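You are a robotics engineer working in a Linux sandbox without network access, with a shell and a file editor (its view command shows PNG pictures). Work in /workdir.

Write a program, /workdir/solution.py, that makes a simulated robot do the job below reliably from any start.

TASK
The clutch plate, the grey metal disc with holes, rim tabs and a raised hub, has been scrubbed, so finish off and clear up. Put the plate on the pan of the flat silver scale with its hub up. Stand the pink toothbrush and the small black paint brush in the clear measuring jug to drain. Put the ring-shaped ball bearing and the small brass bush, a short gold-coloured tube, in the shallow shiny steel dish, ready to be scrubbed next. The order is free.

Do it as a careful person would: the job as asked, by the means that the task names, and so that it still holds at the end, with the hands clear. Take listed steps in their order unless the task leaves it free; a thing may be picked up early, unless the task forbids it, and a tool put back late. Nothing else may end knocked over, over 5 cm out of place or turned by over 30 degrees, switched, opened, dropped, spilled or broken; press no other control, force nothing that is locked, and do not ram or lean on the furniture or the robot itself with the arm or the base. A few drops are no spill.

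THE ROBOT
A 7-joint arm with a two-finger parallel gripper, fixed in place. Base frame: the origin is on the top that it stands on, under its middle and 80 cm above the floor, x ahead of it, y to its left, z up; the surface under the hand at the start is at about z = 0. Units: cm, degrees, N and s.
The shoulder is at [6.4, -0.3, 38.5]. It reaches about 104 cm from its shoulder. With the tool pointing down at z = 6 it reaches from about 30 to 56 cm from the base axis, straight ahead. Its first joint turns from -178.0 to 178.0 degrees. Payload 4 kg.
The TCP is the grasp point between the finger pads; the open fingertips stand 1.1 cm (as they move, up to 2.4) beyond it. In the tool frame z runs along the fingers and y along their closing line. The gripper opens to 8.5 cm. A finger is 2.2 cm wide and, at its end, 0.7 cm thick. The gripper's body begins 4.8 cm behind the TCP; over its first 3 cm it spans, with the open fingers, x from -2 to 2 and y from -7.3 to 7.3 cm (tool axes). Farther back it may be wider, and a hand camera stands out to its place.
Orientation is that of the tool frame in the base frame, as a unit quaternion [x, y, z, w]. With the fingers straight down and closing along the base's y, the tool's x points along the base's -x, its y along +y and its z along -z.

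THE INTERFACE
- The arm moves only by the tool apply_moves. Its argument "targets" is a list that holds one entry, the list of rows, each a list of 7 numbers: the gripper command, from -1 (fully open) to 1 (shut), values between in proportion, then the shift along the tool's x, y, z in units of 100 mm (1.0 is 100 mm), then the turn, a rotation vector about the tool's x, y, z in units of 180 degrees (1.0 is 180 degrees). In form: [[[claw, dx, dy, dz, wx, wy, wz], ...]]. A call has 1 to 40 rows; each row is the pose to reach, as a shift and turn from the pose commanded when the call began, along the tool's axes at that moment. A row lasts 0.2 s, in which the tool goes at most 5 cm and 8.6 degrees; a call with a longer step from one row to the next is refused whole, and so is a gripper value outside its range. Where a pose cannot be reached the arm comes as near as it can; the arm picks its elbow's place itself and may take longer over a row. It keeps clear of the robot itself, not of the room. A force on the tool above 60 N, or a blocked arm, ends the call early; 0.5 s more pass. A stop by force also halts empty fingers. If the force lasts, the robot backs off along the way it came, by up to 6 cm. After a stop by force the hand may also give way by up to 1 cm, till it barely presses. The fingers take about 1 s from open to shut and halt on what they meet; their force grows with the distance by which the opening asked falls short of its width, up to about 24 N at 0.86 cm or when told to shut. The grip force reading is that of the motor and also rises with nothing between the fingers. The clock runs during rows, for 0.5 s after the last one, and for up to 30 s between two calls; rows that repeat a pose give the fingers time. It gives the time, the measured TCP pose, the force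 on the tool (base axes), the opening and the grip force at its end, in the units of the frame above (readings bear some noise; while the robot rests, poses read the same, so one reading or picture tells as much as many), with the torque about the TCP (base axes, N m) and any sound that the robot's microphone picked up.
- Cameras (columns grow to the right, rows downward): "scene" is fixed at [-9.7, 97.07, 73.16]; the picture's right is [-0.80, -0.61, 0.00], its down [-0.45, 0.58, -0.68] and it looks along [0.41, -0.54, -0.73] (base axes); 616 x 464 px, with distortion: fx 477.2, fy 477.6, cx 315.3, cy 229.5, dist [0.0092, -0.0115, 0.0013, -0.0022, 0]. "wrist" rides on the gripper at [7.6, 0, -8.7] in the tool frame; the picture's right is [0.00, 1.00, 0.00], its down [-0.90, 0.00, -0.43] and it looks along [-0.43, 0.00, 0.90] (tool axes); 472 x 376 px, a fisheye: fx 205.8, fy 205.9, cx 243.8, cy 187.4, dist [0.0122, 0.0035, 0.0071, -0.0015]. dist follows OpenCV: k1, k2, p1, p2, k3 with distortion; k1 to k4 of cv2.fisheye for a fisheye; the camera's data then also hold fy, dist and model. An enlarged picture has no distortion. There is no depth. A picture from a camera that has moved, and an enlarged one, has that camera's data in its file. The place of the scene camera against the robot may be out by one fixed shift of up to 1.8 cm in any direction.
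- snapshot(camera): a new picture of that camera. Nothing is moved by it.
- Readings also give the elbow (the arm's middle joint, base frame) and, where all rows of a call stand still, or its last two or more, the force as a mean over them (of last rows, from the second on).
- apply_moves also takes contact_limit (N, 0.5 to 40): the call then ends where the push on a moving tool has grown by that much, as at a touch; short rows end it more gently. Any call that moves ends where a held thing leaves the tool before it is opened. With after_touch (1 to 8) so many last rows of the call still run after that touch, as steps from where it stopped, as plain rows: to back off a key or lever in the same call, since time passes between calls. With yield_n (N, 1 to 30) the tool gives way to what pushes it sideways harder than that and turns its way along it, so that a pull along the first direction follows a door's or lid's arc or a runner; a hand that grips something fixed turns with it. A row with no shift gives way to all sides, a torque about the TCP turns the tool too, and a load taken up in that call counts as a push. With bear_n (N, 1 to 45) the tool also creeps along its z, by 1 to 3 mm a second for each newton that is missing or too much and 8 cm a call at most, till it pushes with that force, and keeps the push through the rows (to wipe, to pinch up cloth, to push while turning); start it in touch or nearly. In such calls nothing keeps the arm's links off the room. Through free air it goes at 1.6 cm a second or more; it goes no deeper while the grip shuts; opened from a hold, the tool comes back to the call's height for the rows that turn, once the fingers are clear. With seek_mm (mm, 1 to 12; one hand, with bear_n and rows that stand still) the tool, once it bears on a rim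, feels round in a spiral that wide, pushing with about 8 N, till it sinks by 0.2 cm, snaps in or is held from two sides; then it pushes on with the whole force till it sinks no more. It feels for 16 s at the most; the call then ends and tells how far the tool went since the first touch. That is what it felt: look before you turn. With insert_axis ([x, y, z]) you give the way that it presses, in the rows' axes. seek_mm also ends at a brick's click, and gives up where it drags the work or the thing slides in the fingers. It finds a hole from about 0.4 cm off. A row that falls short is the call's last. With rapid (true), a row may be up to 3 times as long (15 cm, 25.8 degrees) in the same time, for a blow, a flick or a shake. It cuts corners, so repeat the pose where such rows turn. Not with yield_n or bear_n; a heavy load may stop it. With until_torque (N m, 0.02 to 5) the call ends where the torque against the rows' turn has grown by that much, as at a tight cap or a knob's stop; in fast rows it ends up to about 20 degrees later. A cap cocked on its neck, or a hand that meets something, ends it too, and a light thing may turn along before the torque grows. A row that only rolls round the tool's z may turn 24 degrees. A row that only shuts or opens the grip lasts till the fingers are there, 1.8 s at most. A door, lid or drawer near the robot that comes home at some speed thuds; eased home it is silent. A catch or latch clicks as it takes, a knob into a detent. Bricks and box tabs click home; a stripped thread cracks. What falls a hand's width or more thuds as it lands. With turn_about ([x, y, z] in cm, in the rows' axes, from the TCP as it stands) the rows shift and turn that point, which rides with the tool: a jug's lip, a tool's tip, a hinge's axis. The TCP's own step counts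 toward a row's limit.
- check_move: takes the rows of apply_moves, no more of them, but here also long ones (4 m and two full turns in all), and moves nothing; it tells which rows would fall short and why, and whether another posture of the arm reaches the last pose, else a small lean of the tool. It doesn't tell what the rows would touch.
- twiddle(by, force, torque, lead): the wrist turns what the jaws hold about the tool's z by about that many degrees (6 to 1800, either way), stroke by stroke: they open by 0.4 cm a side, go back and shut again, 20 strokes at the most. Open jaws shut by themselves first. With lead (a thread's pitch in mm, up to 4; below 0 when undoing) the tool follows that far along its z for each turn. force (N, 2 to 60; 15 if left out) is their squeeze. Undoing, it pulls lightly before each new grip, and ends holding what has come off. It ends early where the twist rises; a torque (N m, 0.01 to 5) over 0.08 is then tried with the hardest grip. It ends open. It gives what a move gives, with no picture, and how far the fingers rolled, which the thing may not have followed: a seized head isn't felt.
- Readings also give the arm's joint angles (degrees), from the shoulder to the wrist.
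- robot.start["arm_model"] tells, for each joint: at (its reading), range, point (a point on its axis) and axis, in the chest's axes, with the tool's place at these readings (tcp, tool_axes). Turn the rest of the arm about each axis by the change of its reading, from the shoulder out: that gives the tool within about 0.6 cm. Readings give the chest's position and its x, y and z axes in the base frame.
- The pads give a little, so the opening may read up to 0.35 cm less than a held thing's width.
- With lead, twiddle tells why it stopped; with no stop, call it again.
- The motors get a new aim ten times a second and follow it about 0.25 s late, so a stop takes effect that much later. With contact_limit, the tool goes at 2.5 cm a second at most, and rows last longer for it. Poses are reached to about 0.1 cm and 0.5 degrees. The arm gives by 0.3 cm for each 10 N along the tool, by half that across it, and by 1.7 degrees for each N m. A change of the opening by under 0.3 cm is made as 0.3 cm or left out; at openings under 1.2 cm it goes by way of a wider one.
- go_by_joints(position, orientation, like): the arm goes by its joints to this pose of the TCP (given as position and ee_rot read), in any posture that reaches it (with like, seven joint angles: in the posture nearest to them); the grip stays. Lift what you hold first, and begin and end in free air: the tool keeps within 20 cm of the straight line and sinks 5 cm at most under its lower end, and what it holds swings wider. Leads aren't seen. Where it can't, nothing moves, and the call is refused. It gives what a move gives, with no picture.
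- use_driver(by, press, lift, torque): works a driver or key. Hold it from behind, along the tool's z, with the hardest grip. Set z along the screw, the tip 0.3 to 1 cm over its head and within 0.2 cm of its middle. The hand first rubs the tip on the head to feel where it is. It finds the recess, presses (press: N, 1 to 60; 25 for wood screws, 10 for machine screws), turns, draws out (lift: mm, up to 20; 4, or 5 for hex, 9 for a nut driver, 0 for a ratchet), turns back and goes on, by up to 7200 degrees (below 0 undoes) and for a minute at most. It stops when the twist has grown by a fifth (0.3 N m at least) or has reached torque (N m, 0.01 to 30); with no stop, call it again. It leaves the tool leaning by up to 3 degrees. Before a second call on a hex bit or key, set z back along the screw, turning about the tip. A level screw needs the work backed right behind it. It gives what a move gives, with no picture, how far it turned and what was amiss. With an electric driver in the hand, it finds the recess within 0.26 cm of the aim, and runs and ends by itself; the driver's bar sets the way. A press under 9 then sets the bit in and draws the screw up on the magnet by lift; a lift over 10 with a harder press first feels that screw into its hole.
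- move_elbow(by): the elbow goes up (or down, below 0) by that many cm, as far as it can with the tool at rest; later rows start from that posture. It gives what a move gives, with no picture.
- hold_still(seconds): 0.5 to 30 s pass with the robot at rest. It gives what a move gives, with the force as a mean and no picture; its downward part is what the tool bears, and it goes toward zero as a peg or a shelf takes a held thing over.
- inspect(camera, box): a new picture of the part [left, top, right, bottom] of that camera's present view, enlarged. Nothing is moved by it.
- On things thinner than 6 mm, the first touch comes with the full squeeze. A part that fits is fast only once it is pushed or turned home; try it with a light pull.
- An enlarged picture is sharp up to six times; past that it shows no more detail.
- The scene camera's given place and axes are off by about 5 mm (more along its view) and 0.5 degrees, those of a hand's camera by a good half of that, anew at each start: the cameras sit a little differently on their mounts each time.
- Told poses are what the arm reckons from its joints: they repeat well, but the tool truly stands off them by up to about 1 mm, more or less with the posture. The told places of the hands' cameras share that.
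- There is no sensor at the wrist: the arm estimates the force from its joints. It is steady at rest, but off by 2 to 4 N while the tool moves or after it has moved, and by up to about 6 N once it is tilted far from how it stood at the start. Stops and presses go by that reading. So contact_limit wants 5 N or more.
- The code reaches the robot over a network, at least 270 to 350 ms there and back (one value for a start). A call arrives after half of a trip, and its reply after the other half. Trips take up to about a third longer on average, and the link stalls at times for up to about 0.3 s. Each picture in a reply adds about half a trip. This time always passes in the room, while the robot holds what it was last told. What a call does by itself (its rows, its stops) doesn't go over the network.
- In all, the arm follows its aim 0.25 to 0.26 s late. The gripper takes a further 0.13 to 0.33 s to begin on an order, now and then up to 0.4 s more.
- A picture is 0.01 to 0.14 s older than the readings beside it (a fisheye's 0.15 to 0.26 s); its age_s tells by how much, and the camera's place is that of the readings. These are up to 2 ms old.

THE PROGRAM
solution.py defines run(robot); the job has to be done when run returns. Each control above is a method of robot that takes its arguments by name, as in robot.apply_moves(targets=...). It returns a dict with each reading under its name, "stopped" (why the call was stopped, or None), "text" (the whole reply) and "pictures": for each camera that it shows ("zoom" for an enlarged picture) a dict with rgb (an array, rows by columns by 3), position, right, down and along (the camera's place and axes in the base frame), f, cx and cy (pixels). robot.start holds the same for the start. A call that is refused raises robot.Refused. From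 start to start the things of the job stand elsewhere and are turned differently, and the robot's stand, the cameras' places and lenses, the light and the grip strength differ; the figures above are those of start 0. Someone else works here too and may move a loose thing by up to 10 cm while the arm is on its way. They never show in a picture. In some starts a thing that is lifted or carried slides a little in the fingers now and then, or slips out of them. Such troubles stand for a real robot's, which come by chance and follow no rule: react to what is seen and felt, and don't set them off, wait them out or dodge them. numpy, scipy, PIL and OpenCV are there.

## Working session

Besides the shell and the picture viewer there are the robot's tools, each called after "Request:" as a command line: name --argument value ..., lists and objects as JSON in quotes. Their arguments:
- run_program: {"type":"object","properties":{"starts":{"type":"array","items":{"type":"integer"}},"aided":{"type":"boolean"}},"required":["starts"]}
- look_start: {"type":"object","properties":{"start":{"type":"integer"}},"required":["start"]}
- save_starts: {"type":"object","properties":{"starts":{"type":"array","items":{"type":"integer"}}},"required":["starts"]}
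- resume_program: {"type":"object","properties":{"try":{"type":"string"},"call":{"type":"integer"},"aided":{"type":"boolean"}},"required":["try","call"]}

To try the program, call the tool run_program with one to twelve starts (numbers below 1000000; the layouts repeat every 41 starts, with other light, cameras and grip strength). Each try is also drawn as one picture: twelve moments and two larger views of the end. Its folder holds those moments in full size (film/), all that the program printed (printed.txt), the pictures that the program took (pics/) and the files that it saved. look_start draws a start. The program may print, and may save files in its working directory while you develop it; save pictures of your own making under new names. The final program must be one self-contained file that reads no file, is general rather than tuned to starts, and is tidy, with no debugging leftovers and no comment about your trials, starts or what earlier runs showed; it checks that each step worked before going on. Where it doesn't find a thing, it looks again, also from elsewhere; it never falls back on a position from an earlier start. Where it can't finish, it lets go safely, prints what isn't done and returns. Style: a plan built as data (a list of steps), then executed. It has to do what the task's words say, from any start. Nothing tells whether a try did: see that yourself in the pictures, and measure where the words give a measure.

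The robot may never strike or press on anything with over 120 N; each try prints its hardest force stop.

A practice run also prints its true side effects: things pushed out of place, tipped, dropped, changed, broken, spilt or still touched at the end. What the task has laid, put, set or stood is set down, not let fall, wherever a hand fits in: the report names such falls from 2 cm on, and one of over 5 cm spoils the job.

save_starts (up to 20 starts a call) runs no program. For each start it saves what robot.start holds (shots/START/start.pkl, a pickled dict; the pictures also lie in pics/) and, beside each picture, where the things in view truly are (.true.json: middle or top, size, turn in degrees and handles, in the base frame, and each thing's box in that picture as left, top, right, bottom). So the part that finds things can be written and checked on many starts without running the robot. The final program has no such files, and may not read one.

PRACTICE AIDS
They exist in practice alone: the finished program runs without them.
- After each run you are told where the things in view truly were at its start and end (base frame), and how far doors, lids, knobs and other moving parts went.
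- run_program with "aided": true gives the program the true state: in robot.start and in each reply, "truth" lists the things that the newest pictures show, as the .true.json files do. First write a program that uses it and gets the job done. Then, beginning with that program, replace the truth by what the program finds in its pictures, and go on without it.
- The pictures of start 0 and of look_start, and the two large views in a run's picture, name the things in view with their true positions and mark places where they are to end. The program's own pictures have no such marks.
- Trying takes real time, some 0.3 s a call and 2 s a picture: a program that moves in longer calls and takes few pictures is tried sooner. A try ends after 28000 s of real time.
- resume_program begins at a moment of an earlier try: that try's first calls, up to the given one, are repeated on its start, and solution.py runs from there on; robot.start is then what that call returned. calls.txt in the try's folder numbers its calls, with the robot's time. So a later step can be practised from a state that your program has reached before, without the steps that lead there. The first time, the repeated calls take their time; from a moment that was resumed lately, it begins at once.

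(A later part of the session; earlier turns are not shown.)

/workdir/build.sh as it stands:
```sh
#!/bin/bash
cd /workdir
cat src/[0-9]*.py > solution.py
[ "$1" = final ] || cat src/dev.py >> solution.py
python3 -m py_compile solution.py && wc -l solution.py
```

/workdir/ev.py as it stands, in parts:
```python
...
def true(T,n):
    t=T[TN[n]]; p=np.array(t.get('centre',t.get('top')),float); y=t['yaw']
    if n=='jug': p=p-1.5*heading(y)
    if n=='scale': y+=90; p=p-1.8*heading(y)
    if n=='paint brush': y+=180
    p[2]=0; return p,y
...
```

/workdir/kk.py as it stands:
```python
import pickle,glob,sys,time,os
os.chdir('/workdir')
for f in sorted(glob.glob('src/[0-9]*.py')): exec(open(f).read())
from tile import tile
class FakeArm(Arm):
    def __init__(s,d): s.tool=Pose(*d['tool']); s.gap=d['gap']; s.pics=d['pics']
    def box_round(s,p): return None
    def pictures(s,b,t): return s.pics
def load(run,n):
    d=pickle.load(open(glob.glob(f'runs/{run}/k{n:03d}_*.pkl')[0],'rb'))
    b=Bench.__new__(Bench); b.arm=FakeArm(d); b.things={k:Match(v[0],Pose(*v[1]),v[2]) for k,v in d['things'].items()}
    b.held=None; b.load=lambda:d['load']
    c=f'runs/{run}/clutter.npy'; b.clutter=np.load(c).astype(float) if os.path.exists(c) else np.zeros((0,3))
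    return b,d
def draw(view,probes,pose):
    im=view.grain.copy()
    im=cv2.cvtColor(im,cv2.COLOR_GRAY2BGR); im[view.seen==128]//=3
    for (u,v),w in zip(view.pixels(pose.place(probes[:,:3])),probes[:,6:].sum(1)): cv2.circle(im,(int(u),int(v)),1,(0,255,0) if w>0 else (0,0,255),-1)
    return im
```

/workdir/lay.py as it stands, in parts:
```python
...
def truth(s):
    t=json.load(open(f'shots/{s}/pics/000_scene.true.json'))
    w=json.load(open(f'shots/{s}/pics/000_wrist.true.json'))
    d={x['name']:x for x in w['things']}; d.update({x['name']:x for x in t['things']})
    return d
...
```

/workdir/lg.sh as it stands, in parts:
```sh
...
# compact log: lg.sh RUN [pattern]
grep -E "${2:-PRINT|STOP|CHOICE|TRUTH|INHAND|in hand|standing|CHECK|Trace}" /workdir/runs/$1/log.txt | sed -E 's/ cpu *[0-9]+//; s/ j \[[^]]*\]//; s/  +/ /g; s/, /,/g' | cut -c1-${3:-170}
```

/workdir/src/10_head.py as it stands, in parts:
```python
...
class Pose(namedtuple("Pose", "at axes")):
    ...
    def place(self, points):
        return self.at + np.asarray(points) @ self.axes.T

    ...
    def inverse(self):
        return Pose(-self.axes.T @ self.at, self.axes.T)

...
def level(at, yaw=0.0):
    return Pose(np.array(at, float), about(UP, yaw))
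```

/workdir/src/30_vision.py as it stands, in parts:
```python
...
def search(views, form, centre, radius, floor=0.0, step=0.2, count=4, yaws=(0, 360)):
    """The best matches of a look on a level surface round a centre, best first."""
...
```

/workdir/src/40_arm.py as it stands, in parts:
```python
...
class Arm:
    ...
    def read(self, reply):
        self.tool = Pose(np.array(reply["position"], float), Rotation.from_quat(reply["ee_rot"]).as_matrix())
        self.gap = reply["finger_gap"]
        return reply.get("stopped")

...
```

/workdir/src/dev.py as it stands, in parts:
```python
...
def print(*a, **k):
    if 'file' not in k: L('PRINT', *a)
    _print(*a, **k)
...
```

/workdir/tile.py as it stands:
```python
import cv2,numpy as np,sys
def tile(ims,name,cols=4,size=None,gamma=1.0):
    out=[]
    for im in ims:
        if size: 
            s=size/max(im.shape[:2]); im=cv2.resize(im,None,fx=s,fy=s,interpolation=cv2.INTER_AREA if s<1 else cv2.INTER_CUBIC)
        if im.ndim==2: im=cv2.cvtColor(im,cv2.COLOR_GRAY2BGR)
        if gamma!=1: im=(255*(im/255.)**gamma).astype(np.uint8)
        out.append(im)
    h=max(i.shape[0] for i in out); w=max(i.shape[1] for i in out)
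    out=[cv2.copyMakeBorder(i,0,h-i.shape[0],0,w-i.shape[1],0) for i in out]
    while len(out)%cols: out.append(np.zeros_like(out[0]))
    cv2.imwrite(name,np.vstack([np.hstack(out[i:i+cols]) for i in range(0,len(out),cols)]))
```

```bash
cd /workdir; c() { sed -E 's/ cpu *[0-9]+//; s/ j \[[^]]*\]//; s/  +/ /g; s/, /,/g' | cut -c1-165; }; echo == 68; grep -E -B7 -A0 "PRINT Setback" runs/021_start68/log.txt | c; grep -E "CHOICE plate|TRUTH" runs/021_start68/log.txt | c;  echo == 73; grep -B9 -A12 "PRINT Setback" runs/021_start73/log.txt | c
```

```text
== 68
[158 269s] match 19 r 1.5 plate 0.67 at [61.7,-5.5,0.0] yaw 0 | err [-0.02,0.28] yaw -56 z 1.7 tilt 0
[159 273s] move 7cl [61.7,-5.6,5.4] gap 5.51 0N Fz -0.7 
[160 276s] move 11cl [61.6,-5.5,3.3] gap 5.51 0N Fz -0.2 
[161 278s] move 4 [61.6,-5.5,3.3] gap 3.07 37N Fz -0.9 
[162 280s] move 6 [61.6,-5.6,7.8] gap 3.07 37N Fz -4.9 INHAND [0.05,0.03,0.03] tilt 0/0
[163 280s] route to [9.0,69.0,7.0,0.0,-0.0,6.0] (9,'top',8)
[164 283s] move 11 [71.4,6.0,7.4] gap 0.0 30N Fz -2.3 INHAND [-6.29,-5.92,-3.12] tilt 9/0 STOP stopped in row 7: the held thing left the tool; the commande
[164 283s] PRINT Setback: the arm stopped short (stopped in row 7: the held thing left the tool; the commanded pose is now the measured one).
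--
[182 308s] move 4 [66.0,-1.1,13.3] gap 5.51 0N Fz -1.2 
[183 310s] move 4 [66.1,-0.8,7.9] gap 5.51 0N Fz -2.4 
[187 310s] match 25 r 1.5 plate 0.51 at [65.4,-1.1,0.0] yaw 0 | err [-0.96,-0.09] yaw -57 z 2.7 tilt 9
[191 310s] match 26 r 12 plate 0.56 at [65.5,-1.1,0.0] yaw 0 | err [-0.86,-0.14] yaw -57 z 2.7 tilt 9
[192 317s] move 8cl [66.1,-0.8,5.3] gap 5.51 0N Fz -0.6 
[193 319s] move 10cl [66.2,-0.9,4.0] gap 5.51 0N Fz 0.7 STOP stopped in row 9: the force on the tool changed by as much a
[194 321s] move 3 [66.2,-0.7,7.9] gap 5.51 0N Fz -2.3 
[194 321s] PRINT Setback: the fingers met something above the plate.
--
[204 336s] match 28 r 1.5 plate 0.55 at [66.1,-0.9,0.0] yaw 0 | err [-0.31,0.09] yaw -57 z 2.7 tilt 9
[205 339s] move 4 [66.6,-0.6,13.3] gap 5.51 0N Fz -1.4 
[206 340s] move 4 [66.1,-0.8,7.8] gap 5.51 0N Fz -1.9 
[210 340s] match 29 r 1.5 plate 0.56 at [65.5,-1.3,0.0] yaw 0 | err [-0.86,-0.31] yaw -57 z 2.7 tilt 9
[211 345s] move 8cl [66.1,-0.9,5.3] gap 5.51 0N Fz -0.4 
[212 347s] move 10cl [66.1,-0.9,3.9] gap 5.51 0N Fz 0.6 STOP stopped in row 9: the force on the tool changed by as much a
[213 349s] move 3 [66.1,-0.9,7.8] gap 5.51 0N Fz -0.6 
[213 349s] PRINT Setback: the fingers met something above the plate.
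[149 259s] CHOICE plate final cost 0.00 tilt 0 at [0.0,0.0,3.3] width 3.1
[178 302s] CHOICE plate final cost 0.01 tilt 0 at [0.0,0.0,3.3] width 3.1
[201 332s] CHOICE plate final cost 0.05 tilt 0 at [0.0,0.0,3.3] width 3.1
[220 360s] CHOICE plate final cost 0.57 tilt 18 at [-0.3,-0.2,3.6] width 3.1
== 73
[194 328s] move 4 [60.4,34.6,12.5] gap 4.03 0N Fz 0.7 
[195 330s] move 4 [60.2,34.4,7.1] gap 4.03 0N Fz 1.1 
[199 330s] match 25 r 1.5 paint brush 0.42 at [62.0,35.8,0.0] yaw -143 | err [-0.33,0.19] yaw -0 z 0.7 tilt 0
[205 330s] match 26 r 12 paint brush 0.50 at [62.1,35.9,0.0] yaw -143 | err [-0.21,0.31] yaw -0 z 0.7 tilt 0
[206 340s] move 8cl [60.1,34.4,4.5] gap 4.03 0N Fz 0.5 
[207 343s] move 10cl [60.1,34.4,2.6] gap 4.03 0N Fz 0.9 
[208 345s] move 4 [60.2,34.4,2.7] gap 2.4 35N Fz 1.2 
[209 347s] move 4 [60.2,34.4,2.6] gap 3.97 0N Fz 1.0 
[210 349s] move 4 [60.2,34.4,7.2] gap 3.97 0N Fz 0.8 
[210 349s] PRINT Setback: the fingers missed the paint brush.
[212 353s] move 4 [60.2,34.4,7.1] gap 5.28 0N Fz 0.9 
[213 355s] move 5 [60.2,34.4,13.0] gap 5.28 0N Fz -0.5 
[214 357s] move 4 [60.2,34.4,13.0] gap 8.51 0N Fz -0.5 
[215 357s] route to [33.0,64.0,30.0,-0.0,-10.0,-0.0] (8,'top',30)
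[216 360s] move 10 [59.6,34.3,30.2] gap 8.51 0N Fz 0.6 
[220 360s] match 27 r 12 paint brush 0.64 at [62.1,36.3,0.0] yaw -146 | err [-0.08,0.39] yaw 0 z 0.7 tilt 0
[220 360s] CHOICE paint brush STAGING cost 0.07 tilt 0 at [-2.8,0.0,2.4] width 4.0
[221 360s] route to [33.0,70.0,12.0,0.0,-0.0,1.0] (8,'top',30)
[222 374s] move 10 [64.4,37.9,12.4] gap 8.51 0N Fz 0.6 
[224 374s] match 28 r 1.5 paint brush 0.55 at [61.9,36.3,0.0] yaw -145 | err [-0.31,0.36] yaw 1 z 0.7 tilt 0
[225 377s] move 4 [64.4,37.9,12.4] gap 6.43 0N Fz 0.5 
[226 379s] move 4 [64.2,37.8,6.9] gap 6.43 0N Fz 1.0 
```

```bash
cd /workdir && c() { sed -E 's/ cpu *[0-9]+//; s/ j \[[^]]*\]//; s/  +/ /g; s/, /,/g' | cut -c1-165; }; echo == 72; grep -E -B4 -A22 "PRINT Setback" runs/021_start72/log.txt | c; grep -E "TRUTH" runs/021_start72/log.txt | c;  echo == 74; grep -B2 -A0 "PRINT Setback" runs/021_start74/log.txt | c; grep -E "CHOICE|TRUTH|survey" runs/021_start74/log.txt | c
```

```text
== 72
[207 362s] move 4 [63.9,36.5,2.4] gap 4.12 36N Fz 1.9 
[208 364s] move 5 [63.7,36.6,6.9] gap 4.12 36N Fz 0.3 INHAND [-0.3,-0.04,-0.02] tilt 1/0
[209 364s] route to [57.0,59.0,5.0,0.0,-0.0,-27.0] (16,'top',7)
[210 368s] move 18 [38.7,49.2,4.9] gap 1.96 1N Fz 0.6 INHAND [-4.68,3.32,-2.47] tilt 0/0 STOP stopped in row 15: the held thing left the tool; the command
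[210 368s] PRINT Setback: the arm stopped short (stopped in row 15: the held thing left the tool; the commanded pose is now the measured one).
[212 372s] move 4 [38.7,49.2,4.9] gap 1.28 0N Fz 1.4 INHAND [-4.71,3.31,-2.46] tilt 0/0
[213 374s] move 7 [38.7,49.3,13.0] gap 1.28 0N Fz -0.2 
[214 377s] move 4 [38.7,49.3,13.0] gap 8.53 0N Fz -0.2 
[215 377s] route to [58.0,54.0,30.0,-0.0,-10.0,-0.0] (8,'top',30)
[216 380s] move 10 [34.6,45.4,30.2] gap 8.53 0N Fz -0.1 
[220 380s] match 27 r 12 paint brush 0.77 at [41.9,46.9,0.0] yaw -172 | err [-0.14,-0.38] yaw 0 z 0.7 tilt 0
[220 380s] CHOICE paint brush final cost 0.15 tilt 30 at [7.4,-0.0,2.8] width 2.3
[221 380s] route to [63.0,50.0,13.0,-25.0,-17.0,-55.0] (13,'top',30)
[222 397s] move 15 [28.8,45.0,12.8] gap 8.53 0N Fz 0.8 
[223 397s] match 28 r 1.5 paint brush 0.75 at [41.7,47.0,0.0] yaw -172 | err [-0.26,-0.3] yaw 0 z 0.7 tilt 0
[224 400s] move 4 [28.7,45.0,12.8] gap 4.72 0N Fz 0.8 
[225 402s] move 4 [31.9,45.5,7.3] gap 4.72 0N Fz 0.7 
[229 402s] match 29 r 1.5 paint brush 0.75 at [41.7,47.0,0.0] yaw -172 | err [-0.26,-0.3] yaw -0 z 0.7 tilt 0
[230 407s] move 8cl [33.2,45.8,4.8] gap 4.72 0N Fz 0.9 
[231 410s] move 12cl [34.4,45.9,2.8] gap 4.72 0N Fz 0.7 
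[232 412s] move 4 [34.4,45.9,2.8] gap 2.44 37N Fz 0.5 
[233 414s] move 6 [31.8,45.6,7.2] gap 2.44 38N Fz -0.3 INHAND [-0.33,-0.16,-0.12] tilt 1/0
[234 414s] route to [39.0,28.0,34.0,29.0,37.0,-39.0] (21,'top',34)
[235 427s] move 23 [28.3,17.7,33.6] gap 2.44 38N Fz 1.0 INHAND [-0.3,-0.14,-0.03] tilt 78/77
[237 427s] match 30 r 1.5 jug 0.41 at [28.5,17.9,0.0] yaw -92 | err [-0.48,-0.14] yaw -2 z 7.3 tilt 0
[239 427s] match 31 r 12 jug 0.55 at [28.6,17.8,0.0] yaw -93 | err [-0.38,-0.19] yaw -3 z 7.3 tilt 0
[241 427s] in hand 32 ([0.0,-0.02,0.0],[0.0,-0.0,1.5])
[279 510s] TRUTH moved measuring jug [29.0,16.5,7.3] -> [26.1,17.0,8.5] yaw -90.0 -87.0 tilt 21
[279 510s] TRUTH moved oil brush [26.2,18.0,8.7] -> [22.8,18.2,8.9] yaw 1.0 2.0 tilt 49
[285 520s] TRUTH moved measuring jug [26.1,17.0,8.5] -> [29.6,17.2,7.3] yaw -86.0 -81.0 tilt 0
[285 520s] TRUTH moved oil brush [22.8,18.2,8.9] -> [27.2,18.7,8.5] yaw 2.0 7.0 tilt 66
== 74
[232 429s] move 4 [32.3,43.4,2.7] gap 2.5 40N Fz -0.8 
[233 431s] move 6 [29.7,44.1,7.3] gap 0.0 16N Fz -2.8 INHAND [0.3,-0.14,-4.49] tilt 0/0 STOP stopped in row 6: the held thing left the tool; the commande
[233 431s] PRINT Setback: the arm stopped short (stopped in row 6: the held thing left the tool; the commanded pose is now the measured one).
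--
[255 478s] move 4 [29.0,43.5,2.8] gap 2.43 40N Fz 0.1 
[256 480s] move 6 [26.3,43.8,7.2] gap 0.0 18N Fz -2.1 INHAND [-1.51,-0.34,-4.4] tilt 0/0 STOP stopped in row 5: the held thing left the tool; the commande
[256 480s] PRINT Setback: the arm stopped short (stopped in row 5: the held thing left the tool; the commanded pose is now the measured one).
--
[281 541s] TRUTH moved toothbrush [44.1,21.9,0.7] -> [42.6,21.0,1.0] yaw 125.0 137.0 tilt 69
[282 543s] move 13 [30.2,23.5,30.7] gap 0.0 30N Fz -1.0 INHAND [-23.54,-9.62,-2.3] tilt 26/56 STOP stopped in row 7: the held thing left the tool; the commande heard
[282 543s] PRINT Setback: the arm stopped short (stopped in row 7: the held thing left the tool; the commanded pose is now the measured one).
[ 82 164s] survey (['dish','bush','bearing','scale','plate','jug','paint brush','toothbrush'],) clutter 13361
[ 82 164s] CHOICE bush final cost 0.27 tilt 0 at [0.0,0.0,2.5] width 1.6
[112 220s] CHOICE bearing final cost 0.00 tilt 0 at [0.0,0.0,2.2] width 5.2
[142 273s] CHOICE plate final cost 0.16 tilt 10 at [-0.1,-0.1,3.5] width 3.1
[146 282s] TRUTH moved clutch plate [39.8,41.9,1.7] -> [46.0,39.1,1.7] yaw 79.0 78.0 tilt 0
[147 284s] TRUTH moved clutch plate [46.0,39.1,1.7] -> [48.4,38.0,1.7] yaw 78.0 79.0 tilt 0
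[155 284s] CHOICE plate final cost 0.16 tilt 10 at [-0.1,-0.1,3.5] width 3.1
[202 348s] CHOICE paint brush STAGING cost 0.04 tilt 0 at [6.4,0.0,2.5] width 2.3
[219 397s] CHOICE paint brush final cost 0.32 tilt 30 at [7.4,-0.0,2.8] width 2.3
[243 445s] CHOICE paint brush final cost 0.30 tilt 30 at [7.4,-0.0,2.8] width 2.3
[266 494s] CHOICE paint brush final cost 0.31 tilt 30 at [7.4,-0.0,2.8] width 2.3
[281 541s] TRUTH moved toothbrush [44.1,21.9,0.7] -> [42.6,21.0,1.0] yaw 125.0 137.0 tilt 69
[282 543s] TRUTH moved toothbrush [42.6,21.0,1.0] -> [40.0,19.0,0.7] yaw 137.0 145.0 tilt 3
[307 582s] CHOICE paint brush final cost 0.89 tilt 40 at [7.8,-0.0,2.7] width 2.3
[348 676s] CHOICE toothbrush final cost 0.57 tilt 30 at [8.0,-0.0,2.8] width 1.5
[352 689s] CHOICE toothbrush STAGING cost 0.34 tilt 10 at [-5.7,-0.0,2.7] width 1.4
[372 733s] CHOICE toothbrush final cost 1.84 tilt 20 at [7.6,-0.0,2.8] width 1.5
```

```bash
cd /workdir && c() { sed -E 's/ cpu *[0-9]+//; s/  +/ /g; s/, /,/g' | cut -c1-185; }; awk '/^\[26[0-9]/,/^\[30[0-9]/' runs/021_start72/log.txt | c; ls runs/021_start72/film runs/021_start72/*.pkl | tail -40 | tr '\n' ' '
```

```text
[260 474s] move 8 [34.5,6.3,36.8] gap 8.53 0N Fz 0.8 j [13,-3,0,117,0,60,0] 
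[262 474s] route to [64.0,29.0,37.0,-0.0,-5.0,-0.0] (10,'top',37)
[263 479s] move 12 [19.1,26.2,36.8] gap 8.53 0N Fz -0.2 j [36,-3,-25,117,-2,60,3] 
[264 479s] standing 36 paint brush 0.58 at [25.3,18.0,8.5] yaw -179 lean 19 | err [-0.91,-0.02] yaw -0 z 8.7 tilt 70
[264 479s] CHOICE toothbrush final cost 0.60 tilt 30 at [8.0,-0.0,2.8] width 1.5
[265 479s] route to [55.0,53.0,13.0,-28.0,11.0,-111.0] (24,'top',37)
[266 489s] move 14 [26.8,35.2,24.8] gap 8.53 0N Fz 0.8 j [59,29,-14,104,24,57,-83] 
[267 492s] move 14 [35.9,43.2,12.7] gap 8.53 0N Fz 0.6 j [73,59,8,72,19,67,-133] 
[268 492s] match 37 r 1.5 toothbrush 0.94 at [43.7,32.2,0.0] yaw 125 | err [-0.36,0.26] yaw 0 z 0.7 tilt 3
[269 496s] move 4 [35.9,43.2,12.7] gap 3.88 0N Fz 0.5 j [73,59,8,72,19,67,-133] 
[270 497s] move 4 [37.6,40.9,7.3] gap 3.88 0N Fz 0.5 j [72,63,10,76,20,59,-134] 
[274 497s] match 38 r 1.5 toothbrush 0.95 at [43.6,32.3,0.0] yaw 125 | err [-0.46,0.36] yaw -0 z 0.7 tilt 3
[275 502s] move 8cl [38.4,39.7,4.7] gap 3.88 0N Fz 0.3 j [71,65,10,78,20,55,-134] 
[276 506s] move 12cl [39.1,38.7,2.8] gap 3.88 0N Fz 0.7 j [70,67,11,79,20,52,-135] 
[277 508s] move 4 [39.1,38.7,2.8] gap 1.59 38N Fz 0.9 j [70,67,11,79,20,52,-135] 
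[278 510s] move 6 [37.7,40.9,7.3] gap 1.59 38N Fz -0.8 j [71,63,9,76,20,59,-134] INHAND [-0.31,0.08,-1.84] tilt 9/0
[279 510s] route to [40.0,30.0,35.0,38.0,-7.0,-100.0] (19,'top',35)
[279 510s] TRUTH moved measuring jug [29.0,16.5,7.3] -> [26.1,17.0,8.5] yaw -90.0 -87.0 tilt 21
[279 510s] TRUTH moved oil brush [26.2,18.0,8.7] -> [22.8,18.2,8.9] yaw 1.0 2.0 tilt 49
[280 520s] move 21 [29.0,19.4,34.4] gap 1.59 38N Fz 1.1 j [-3,13,-8,119,-35,70,-47] INHAND [-0.34,-0.05,-1.63] tilt 76/69
[282 520s] match 39 r 1.5 jug 0.08 at [28.8,18.1,0.0] yaw -88 | err [2.87,-0.41] yaw -2 z 8.5 tilt 21
[284 520s] match 40 r 12 jug 0.21 at [21.5,10.4,0.0] yaw -58 | err [-4.4,-8.06] yaw 28 z 8.5 tilt 21
[285 520s] route to [38.0,28.0,37.0,0.0,-0.0,-0.0] (22,'top',37)
[285 520s] TRUTH moved measuring jug [26.1,17.0,8.5] -> [29.6,17.2,7.3] yaw -86.0 -81.0 tilt 0
[285 520s] TRUTH moved oil brush [22.8,18.2,8.9] -> [27.2,18.7,8.5] yaw 2.0 7.0 tilt 66
[286 531s] move 13 [28.7,18.5,35.9] gap 1.59 38N Fz -1.0 j [3,3,-16,116,-20,66,-21] INHAND [-0.33,-0.05,-1.61] tilt 52/41
[287 534s] move 13 [28.4,17.5,37.4] gap 1.59 38N Fz 0.4 j [13,0,-25,113,0,67,0] INHAND [-0.33,-0.06,-1.59] tilt 37/30
[291 534s] match 41 r 12 jug 0.49 at [29.2,18.4,0.0] yaw -82 | err [-0.12,-0.32] yaw -1 z 7.3 tilt 0
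[292 534s] route to [34.0,30.0,35.0,-21.0,42.0,26.0] (12,'top',37)
[293 548s] move 14 [30.7,16.7,34.8] gap 1.59 38N Fz 0.5 j [28,39,-29,86,19,107,-1] INHAND [-0.4,0.01,-1.55] tilt 84/77
[295 548s] match 42 r 1.5 jug 0.35 at [29.2,18.2,0.0] yaw -83 | err [-0.12,-0.47] yaw -2 z 7.3 tilt 0
[297 548s] match 43 r 12 jug 0.41 at [29.2,18.2,0.0] yaw -83 | err [-0.12,-0.47] yaw -2 z 7.3 tilt 0
[299 548s] in hand 44 ([0.05,0.15,-1.26],[-0.0,-10.5,-0.0])
[300 558s] move 4 [30.4,16.3,35.4] gap 1.59 38N Fz -0.2 j [24,31,-31,92,18,99,1] INHAND [-0.31,-0.18,-0.25] tilt 74/77
runs/021_start72/k032_held_paintbrush.pkl runs/021_start72/k033_near_jug.pkl runs/021_start72/k034_look_jug.pkl runs/021_start72/k035_look_jug.pkl runs/021_start72/k036_stand_paintbrush.pkl runs/021_start72/k037_near_toothbrush.pkl runs/021_start72/k038_near_toothbrush.pkl runs/021_start72/k039_near_jug.pkl runs/021_start72/k040_look_jug.pkl runs/021_start72/k041_look_jug.pkl runs/021_start72/k042_near_jug.pkl runs/021_start72/k043_look_jug.pkl runs/021_start72/k044_held_toothbrush.pkl runs/021_start72/k045_near_jug.pkl runs/021_start72/k046_look_jug.pkl runs/021_start72/k047_stand_toothbrush.pkl runs/021_start72/k048_look_dish.pkl runs/021_start72/k049_look_bush.pkl runs/021_start72/k050_look_dish.pkl runs/021_start72/k051_look_bearing.pkl runs/021_start72/k052_look_scale.pkl runs/021_start72/k053_look_plate.pkl runs/021_start72/k054_look_jug.pkl runs/021_start72/k055_stand_paintbrush.pkl runs/021_start72/k056_look_jug.pkl runs/021_start72/k057_stand_toothbrush.pkl  runs/021_start72/film: 00_0s.png 01_25s.png 02_46s.png 03_64s.png 04_134s.png 05_187s.png 06_233s.png 07_291s.png 08_362s.png 09_427s.png 10_531s.png 11_652s.png 
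```

```bash
cd /workdir && python3 - <<'E'
import re,glob
for f in sorted(glob.glob('runs/0[12]*/log.txt')):
    cur=None; prev=None; out=[]
    for l in open(f):
        m=re.search(r'CHOICE (.*?) (final|STAGING)',l)
        if m: cur=m[1][:5]+m[2][0]; prev=None
        if 'in hand' in l: prev='skip'
        m=re.search(r'^\[ *(\d+).*gap ([\d.]+) (\d+)N.*INHAND \[(.*?)\] tilt (\d+)/(\d+)',l)
        if m and int(m[3])>10 and float(m[2])>.5 and 'left the' not in l:
            o=[float(x) for x in m[4].split(',')]; d=int(m[5])-int(m[6])
            if prev is None and (abs(d)>3 or max(map(abs,o))>.7): out.append(f'{cur}@{m[1]} lift {o} {d}')
            elif prev and prev!='skip' and 'cl' not in l[:40] and (abs(d-prev[1])>4 or max(abs(a-b) for a,b in zip(o,prev[0]))>.4): out.append(f'{cur}@{m[1]} later {prev[0]}>{o} {prev[1]}>{d}')
            prev=(o,d)
    if out: print(f.split('/')[1],*out,sep='\n   ')
E
```

```text
013_start3
   toothf@212 later [-0.2, 0.08, -0.07]>[-0.18, -0.02, -0.2] 2>8
   toothf@213 later [-0.18, -0.02, -0.2]>[-0.28, -0.07, -0.11] 8>0
014_start2
   paintf@192 later [-0.28, -0.41, 0.04]>[-0.3, -0.39, 0.09] 0>5
   paintf@193 later [-0.3, -0.39, 0.09]>[-0.25, -0.41, -0.01] 5>0
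015_start39
   toothf@229 later [-0.55, -0.02, -0.12]>[-0.47, 0.09, -0.11] 5>0
015_start46
   toothf@263 later [-0.23, 0.12, 0.04]>[-0.3, 0.03, 0.06] 3>10
   toothf@264 later [-0.3, 0.03, 0.06]>[-0.25, 0.05, 0.05] 10>0
015_start8
   paintf@336 later [-0.08, 0.1, -0.02]>[-0.01, 0.07, -0.51] 1>5
   toothf@369 lift [-0.13, 0.07, -0.02] 4
016_start55
   toothf@273 lift [-0.04, 0.02, -0.06] 5
016_start57
   toothf@248 later [-0.06, 0.13, -0.09]>[-0.1, 0.07, 0.01] 3>8
   toothf@249 later [-0.1, 0.07, 0.01]>[-0.03, -0.01, -0.07] 8>0
018_start14
   toothf@273 lift [-1.01, 0.02, -0.08] 1
018_start16
   toothf@268 later [-0.21, -0.01, 0.05]>[-0.25, 0.04, -0.03] 2>7
   toothf@269 later [-0.25, 0.04, -0.03]>[-0.22, -0.04, -0.04] 7>0
018_start29
   toothf@260 lift [-0.26, 0.02, -0.01] 4
019_start64
   toothf@275 later [-0.33, -0.02, 0.0]>[-0.43, -0.02, 0.07] 0>10
   toothf@276 later [-0.43, -0.02, 0.07]>[-0.39, -0.02, 0.01] 10>0
020_start60
   toothf@260 later [-0.63, -0.1, -0.07]>[-0.66, -0.01, -0.07] 1>16
   toothf@261 later [-0.66, -0.01, -0.07]>[-0.62, -0.09, -0.12] 16>0
020_start61
   platef@186 later [-0.31, 0.02, 0.03]>[-0.26, 0.0, -0.48] 0>0
   toothf@269 later [0.27, -0.06, -0.05]>[0.31, -0.0, -0.1] 3>11
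   toothf@270 later [0.31, -0.0, -0.1]>[0.33, 0.14, -0.07] 11>0
020_start62
   toothf@275 later [-0.35, 0.11, -0.03]>[-0.34, 0.05, -0.05] 3>8
   toothf@276 later [-0.34, 0.05, -0.05]>[-0.42, 0.05, -0.09] 8>0
020_start63
   paintf@305 lift [-0.83, 0.23, 0.05] 0
   paintf@307 later [-0.83, 0.23, 0.05]>[-0.95, 0.08, -0.52] 0>6
   toothf@344 lift [-0.99, -0.02, 0.05] 1
020_start65
   bearif@133 later [-0.27, 0.04, 0.08]>[-0.21, 0.04, -0.47] 0>1
021_start68
   platef@233 lift [-0.13, 0.1, 0.37] 9
   paintf@291 later [-0.22, 0.1, -0.38]>[-0.15, -0.02, -0.85] 3>9
   toothf@329 lift [-0.12, 0.09, -0.12] 6
   toothf@332 later [-0.16, -0.01, -0.11]>[-0.2, -0.01, -0.11] 10>0
021_start72
   toothf@278 lift [-0.31, 0.08, -1.84] 9
021_start73
   toothf@302 lift [0.74, -0.04, -0.08] 5
021_start74
   paintf@322 later [-0.4, -0.26, -0.07]>[-0.43, -0.23, -0.0] 0>7
   paintf@323 later [-0.43, -0.23, -0.0]>[-0.47, -0.26, 0.04] 7>0
```

```bash
cd /workdir && cat plan_test.py
```

```text
from kk import *
from lay import truth
import ev
def world(s):
    T=truth(s); th={}
    for n in ev.TN:
        p,y=ev.true(T,n); th[n]=Match(n,level(p,y),1)
    return th
C=world(0)['scale'].pose.inverse().place(np.load('runs/012_start0/clutter.npy').astype(float))
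C=np.vstack([C,world(1)['scale'].pose.inverse().place(np.load('runs/012_start1/clutter.npy').astype(float))])
class SimArm(Arm):
    def __init__(s): s.tool=Pose(np.array([50.,0,30]),pointing(0,0)); s.gap=8.5; s.tops=[]
    def reaches(s,p): return True
    def go(s,p,stride=0): s.tool=p[-1]; s.top=max(q.at[2] for q in p); s.tops.append(s.top)
    def lower(s,p): s.tool=p; s.low=p; return 0
    def set_gap(s,g): s.gap=g if g else s.width
def sim(s,move=None):
    j=Job.__new__(Job); b=j.bench=Bench.__new__(Bench); j.arm=b.arm=SimArm(); j.blocked=[]; j.things=b.things=world(s); b.held=None
    b.clutter=b.things['scale'].pose.place(C); b.glance=lambda n:True; j.arm.follow=j.arm.go; b.measure_held_brush=lambda:None
    j.arm.tool=j.arm.under_camera if False else Pose(SHOULDER*[1,1,0]+45*heading(bearing_of(b.things['plate'].pose.at-SHOULDER))+30*UP,pointing(bearing_of(b.things['plate'].pose.at-SHOULDER),0))
    j.known_places=[m.pose.at for n,m in j.things.items() if n in HOLDS]
    if move: move(j)
    ch=j.choices
    def choices(step):
        for g,f in ch(step): j.arm.width=g.width; j.g=g; yield g,f
    j.choices=choices; out=f'{s:2d}'; t0=time.time()
    for step in PLAN[:int(os.environ.get('N',5))]:
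        out+=' | '+step.thing[:2]
        try:
            for k in range(3):
                final=j.pick(step); g=j.g; tl=np.degrees(np.arcsin(g.in_hand.axes[2,0])); sp=to_polar(j.arm.low)[5]; j.arm.tops=[]
                if final: j.set_down(lambda form: step.goals(j.things[step.target].pose, form), step.target)
                else: j.set_down(j.spare_goals)
                P=j.things[step.thing].pose; r=j.sift(step.thing,[Goal(0,P,1)])[1]; rm=min(r.left(solid(step.thing),[P.raised(h) for h in range(0,14,2)]),r.left(hand(g.width+1.3),[j.arm.low]))
                out+=f" {'' if final else 'S'}t{tl:.0f} {sp:.0f}>{to_polar(j.arm.low)[5]:.0f} c{g.cost:.1f} r{rm:.1f} h{j.arm.tops[0]:.0f}"
                b.go_to_see(step.target if final else step.thing,P.at*[1,1,0]) if final and 0 else None
                if final: break
            else: out+=' LOOP'
            if step.thing=='paint brush':
                J=j.things['jug'].pose.at; d=heading(P.yaw); ax=about(UP,P.yaw)@about(SIDE,21-90)
                j.things[step.thing]=Match(step.thing,Pose(J+.1*d+.7*UP-ax@[-8.8,0,.65],ax),1)
            az=bearing_of(P.at-SHOULDER); j.arm.tool=within_reach(Pose(P.at*[1,1,0]+(37 if 'brush' in step.thing else 30)*UP,pointing(az,10)))
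        except Setback as e: out+=f' FAIL({e})'; b.held=None; j.arm.gap=8.5; j.arm.tool=within_reach(j.arm.tool.raised(20))
    print(out,f'{time.time()-t0:.0f}s',flush=True)
if __name__=='__main__':
    for s in eval(sys.argv[1]): sim(s)
```

```bash
cd /workdir && python3 - <<'E'
from kk import *
from lay import truth
import ev
def scale(s):
    p,y=ev.true(truth(s),'scale'); return level(p,y)
C=np.vstack([scale(s%41).inverse().place(np.load(f'runs/{r}_start{s}/clutter.npy').astype(float)) for r,s in (('021',67),('021',72))])
np.save('my/clutter_scale.npy',C); print(len(C))
s=open('plan_test.py').read().split('\n'); s[8]="C=np.load('my/clutter_scale.npy')"; del s[9]; open('plan_test.py','w').write('\n'.join(s))
E
time python3 btn.py
```

```text
29112
0    10/0.0/h8 10/0.0/h9 10/0.0/h10 7/0.1/h8 12/0.0/h8
1    9/0.0/h8 9/0.0/h9 9/0.0/h10 7/0.1/h8 12/0.0/h8
2    9/0.0/h8 9/0.0/h9 9/0.0/h10 7/0.0/h8 12/0.0/h8
3    8/0.0/h8 8/0.0/h9 8/0.0/h10 6/0.2/h8 11/0.0/h8
4    10/0.0/h8 10/0.0/h9 10/0.0/h10 7/0.1/h8 12/0.0/h8
5    7/0.2/h8 7/0.2/h9 7/0.2/h10 6/0.2/h8 7/0.0/h8
6    10/0.0/h8 10/0.0/h9 10/0.0/h10 7/0.0/h8 12/0.0/h8
7    7/0.1/h8 7/0.1/h9 7/0.1/h10 6/0.2/h8 8/0.0/h8
8    11/0.0/h8 11/0.0/h9 11/0.0/h10 7/0.0/h8 12/0.0/h8
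9    5/0.3/h8 5/0.3/h9 5/0.3/h10 6/0.1/h8 4/0.3/h8
10    11/0.0/h8 11/0.0/h9 11/0.0/h10 7/0.0/h8 12/0.0/h8
11    6/0.2/h8 6/0.2/h9 6/0.2/h10 7/0.1/h8 4/0.3/h8
12    10/0.0/h8 10/0.0/h9 10/0.0/h10 7/0.1/h8 12/0.0/h8
13    7/0.0/h8 7/0.0/h9 7/0.0/h10 6/0.2/h8 8/0.0/h8
14    4/0.3/h8 4/0.3/h9 4/0.3/h10 6/0.1/h8 1/0.4/h8
15    11/0.0/h8 11/0.0/h9 11/0.0/h10 7/0.0/h8 12/0.0/h8
16    9/0.0/h8 9/0.0/h9 9/0.0/h10 6/0.3/h8 12/0.0/h8
17    10/0.0/h8 10/0.0/h9 10/0.0/h10 7/0.1/h8 12/0.0/h8
18    11/0.0/h8 11/0.0/h9 11/0.0/h10 8/0.0/h8 12/0.0/h8
19    9/0.0/h8 9/0.0/h9 9/0.0/h10 6/0.3/h8 12/0.0/h8
20    11/0.0/h8 11/0.0/h9 11/0.0/h10 8/0.0/h8 12/0.0/h8
21    9/0.0/h8 9/0.0/h9 9/0.0/h10 7/0.1/h8 12/0.0/h8
22    11/0.0/h8 11/0.0/h9 11/0.0/h10 7/0.0/h8 12/0.0/h8
23    9/0.0/h8 9/0.0/h9 9/0.0/h10 7/0.0/h8 12/0.0/h8
24    11/0.0/h8 11/0.0/h9 11/0.0/h10 8/0.0/h8 12/0.0/h8
25    6/0.2/h8 6/0.2/h9 6/0.2/h10 7/0.2/h8 6/0.2/h8
26    11/0.0/h8 11/0.0/h9 11/0.0/h10 7/0.0/h8 12/0.0/h8
27    12/0.0/h8 12/0.0/h9 12/0.0/h10 8/0.0/h8 12/0.0/h8
28    10/0.0/h8 10/0.0/h9 10/0.0/h10 7/0.0/h8 12/0.0/h8
29    10/0.0/h8 10/0.0/h9 10/0.0/h10 7/0.1/h8 12/0.0/h8
30    11/0.0/h8 11/0.0/h9 11/0.0/h10 7/0.0/h8 12/0.0/h8
31    8/0.0/h8 8/0.0/h9 8/0.0/h10 7/0.2/h8 10/0.0/h8
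32    11/0.0/h8 11/0.0/h9 11/0.0/h10 8/0.0/h8 12/0.0/h8
33    9/0.0/h8 9/0.0/h9 9/0.0/h10 7/0.2/h8 12/0.0/h8
34    11/0.0/h8 11/0.0/h9 11/0.0/h10 12/0.0/h8 11/0.0/h12
35    9/0.0/h8 9/0.0/h9 9/0.0/h10 7/0.0/h8 12/0.0/h8
36    10/0.0/h8 10/0.0/h9 10/0.0/h10 7/0.1/h8 12/0.0/h8
37    11/0.0/h8 11/0.0/h9 11/0.0/h10 8/0.0/h8 12/0.0/h8
38    10/0.0/h8 10/0.0/h9 10/0.0/h10 7/0.0/h8 12/0.0/h8
39    8/0.0/h8 8/0.0/h9 8/0.0/h10 7/0.1/h8 9/0.0/h8
40    12/0.0/h8 12/0.0/h9 12/0.0/h10 8/0.0/h8 12/0.0/h8
real	4m40.527s
user	4m40.256s
sys	0m0.408s
```

```bash
cd /workdir && (OMP_NUM_THREADS=1 python3 plan_test.py "range(0,41,2)" > my/pt_a.txt 2>&1 & OMP_NUM_THREADS=1 python3 plan_test.py "range(1,41,2)" > my/pt_b.txt 2>&1; wait); sort -n my/pt_a.txt my/pt_b.txt | sed -E 's/\| bu.*\| pa/pa/' | cut -c1-130
```

```text
Still running in the background as job /tmp/bash_jobs.1000/dea83bea9cf5 (pid 23617).
```

```bash
cd /workdir && cat /tmp/bash_jobs.1000/dea83bea9cf5/stdout | awk '{printf "%s\n", $0}' | sed -E 's/ [0-9]+s$//' | cut -c1-120; grep -c -E "FAIL|LOOP" my/pt_?.txt
```

```text
 0 pa St10 33>121 c0.2 r2.5 h10 t30 -69>-41 c0.3 r2.3 h36 | to t30 -100>-42 c0.6 r1.3 h37
 1 pa t20 79>93 c0.5 r2.2 h36 | to t30 -99>-92 c0.6 r1.4 h37
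 2 pa St10 15>130 c0.2 r2.2 h7 t30 -54>-32 c0.2 r2.0 h36 | to t30 -107>-55 c0.6 r1.3 h37
 3 pa St0 36>121 c0.1 r2.5 h7 t30 -60>-8 c0.2 r2.3 h36 | to t30 -90>-8 c0.5 r1.3 h37
 4 pa St0 24>4 c0.0 r2.5 h8 t20 5>48 c0.2 r1.9 h36 | to t30 -99>-107 c0.6 r1.2 h37
 5 pa t30 -39>-51 c0.1 r2.0 h36 | to t30 -100>-52 c0.6 r1.3 h37
 6 pa St0 -131>-30 c0.9 r2.5 h8 t30 -30>-39 c0.2 r2.3 h36 | to t30 -104>-40 c0.6 r1.3 h37
 7 pa t40 -13>-38 c0.2 r2.3 h36 | to t30 -102>-39 c0.6 r1.2 h37
 8 pa St0 66>14 c0.2 r2.5 h7 t30 17>-20 c0.2 r2.3 h36 | to t30 -95>-20 c0.5 r1.3 h37
 9 pa St-24 -130>-32 c2.4 r2.5 h7 t20 -35>-45 c0.2 r1.9 h36 | to t30 -99>-46 c0.6 r1.3 h37
10 pa St0 19>118 c0.1 r2.5 h7 t30 -66>-20 c0.3 r2.3 h36 | to t30 -95>-20 c0.5 r1.3 h37
11 pa St26 43>9 c2.0 r2.5 h8 t20 10>64 c0.2 r1.9 h36 | to t30 -107>-90 c0.6 r1.3 h37
12 pa t20 56>48 c0.3 r1.9 h36 | to t30 -99>-107 c0.6 r1.2 h37
13 pa t20 70>38 c1.2 r1.9 h36 | to t40 -100>-60 c0.7 r1.1 h38
14 pa St0 -15>-121 c0.0 r2.5 h7 t30 69>45 c0.3 r2.3 h36 | to t30 -104>-109 c0.6 r1.2 h37
15 pa t30 -49>-30 c0.1 r2.3 h36 | to t30 -100>-31 c0.6 r1.3 h37
16 pa St0 45>9 c0.1 r2.5 h7 t30 11>21 c0.5 r2.3 h36 | to t30 -89>-70 c0.5 r1.2 h37
17 pa St10 -77>-13 c0.8 r2.5 h7 t20 -16>-58 c0.2 r1.9 h36 | to t30 -99>-59 c0.6 r1.3 h37
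18 pa St0 33>118 c0.1 r2.5 h8 t30 -63>-20 c0.2 r2.3 h36 | to t30 -95>-20 c0.5 r1.3 h37
19 pa St0 73>11 c0.3 r2.5 h7 t20 13>-8 c0.2 r2.2 h36 | to t30 -90>-8 c0.5 r1.3 h37
20 pa t30 25>31 c0.0 r2.0 h36 | to t30 -100>-61 c0.6 r1.2 h37
21 pa St-12 -113>-31 c0.9 r2.5 h7 t30 -37>-19 c1.0 r2.0 h36 | to t30 -99>-19 c0.6 r1.2 h37
22 pa St0 60>14 c0.2 r2.4 h7 t30 17>-20 c0.2 r2.3 h36 | to t30 -95>-20 c0.5 r1.3 h37
23 pa t20 85>49 c0.5 r2.2 h36 | to t30 -104>-104 c0.6 r1.2 h37
24 pa St0 110>17 c0.6 r2.5 h7 t20 21>48 c0.2 r1.9 h36 | to t30 -99>-107 c0.6 r1.2 h37
25 pa t30 36>53 c0.1 r2.3 h36 | to t30 -104>-101 c0.6 r1.2 h37
26 pa St0 98>9 c0.5 r2.5 h7 t20 11>48 c0.4 r1.9 h36 | to t30 -99>-107 c0.6 r1.2 h37
27 pa St0 -91>-30 c0.5 r2.5 h7 t30 -32>-12 c0.1 r2.0 h36 | to t30 -89>-13 c0.5 r1.2 h37
28 pa t30 47>42 c0.1 r2.0 h36 | to t30 -95>-52 c0.5 r1.2 h37
29 pa St0 84>23 c0.4 r2.5 h10 t30 25>31 c0.0 r2.0 h36 | to t30 -100>-61 c0.6 r1.2 h37
30 pa St0 48>123 c0.1 r2.5 h7 t30 -58>-32 c0.2 r2.3 h36 | to t30 -77>-34 c0.4 r1.3 h37
31 pa St0 -94>-15 c0.4 r2.5 h7 t20 -18>53 c0.2 r2.2 h36 | to t30 -104>-101 c0.6 r1.2 h37
32 pa St0 5>3 c0.0 r2.5 h7 t20 3>53 c0.2 r2.2 h36 | to t30 -104>-101 c0.6 r1.2 h37
33 pa St0 30>107 c0.0 r2.5 h8 t30 -74>-44 c0.3 r2.3 h36 | to t30 -95>-44 c0.6 r1.3 h37
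34 pa St10 19>130 c0.2 r1.6 h8 t30 -61>-60 c0.2 r2.0 h36 | to t30 -107>-61 c0.6 r1.3 h37
35 pa St18 14>130 c1.4 r2.5 h12 t30 -58>-68 c0.2 r2.0 h36 | to t30 -107>-69 c0.6 r1.3 h37
36 pa St0 26>114 c0.0 r2.5 h7 t20 -70>-30 c2.9 r2.2 h36 | to t30 -100>-31 c0.6 r1.3 h37
37 pa t30 -82>-47 c0.4 r2.3 h36 | to t30 -104>-48 c0.6 r1.3 h37
38 pa St10 76>17 c0.5 r2.5 h8 t20 17>48 c0.2 r1.9 h36 | to t30 -99>-107 c0.6 r1.2 h37
39 pa St0 -97>-15 c0.5 r2.5 h7 t30 -17>-60 c0.0 r2.0 h36 | to t30 -107>-61 c0.6 r1.3 h37
40 pa St0 27>118 c0.0 r2.5 h8 t30 -63>-8 c0.2 r2.3 h36 | to t30 -90>-8 c0.5 r1.3 h37
my/pt_a.txt:0
my/pt_b.txt:0
```

```bash
cd /workdir && ./build.sh && rm -rf runs/013* runs/014* runs/015* runs/017*
```

```text
1388 solution.py
```

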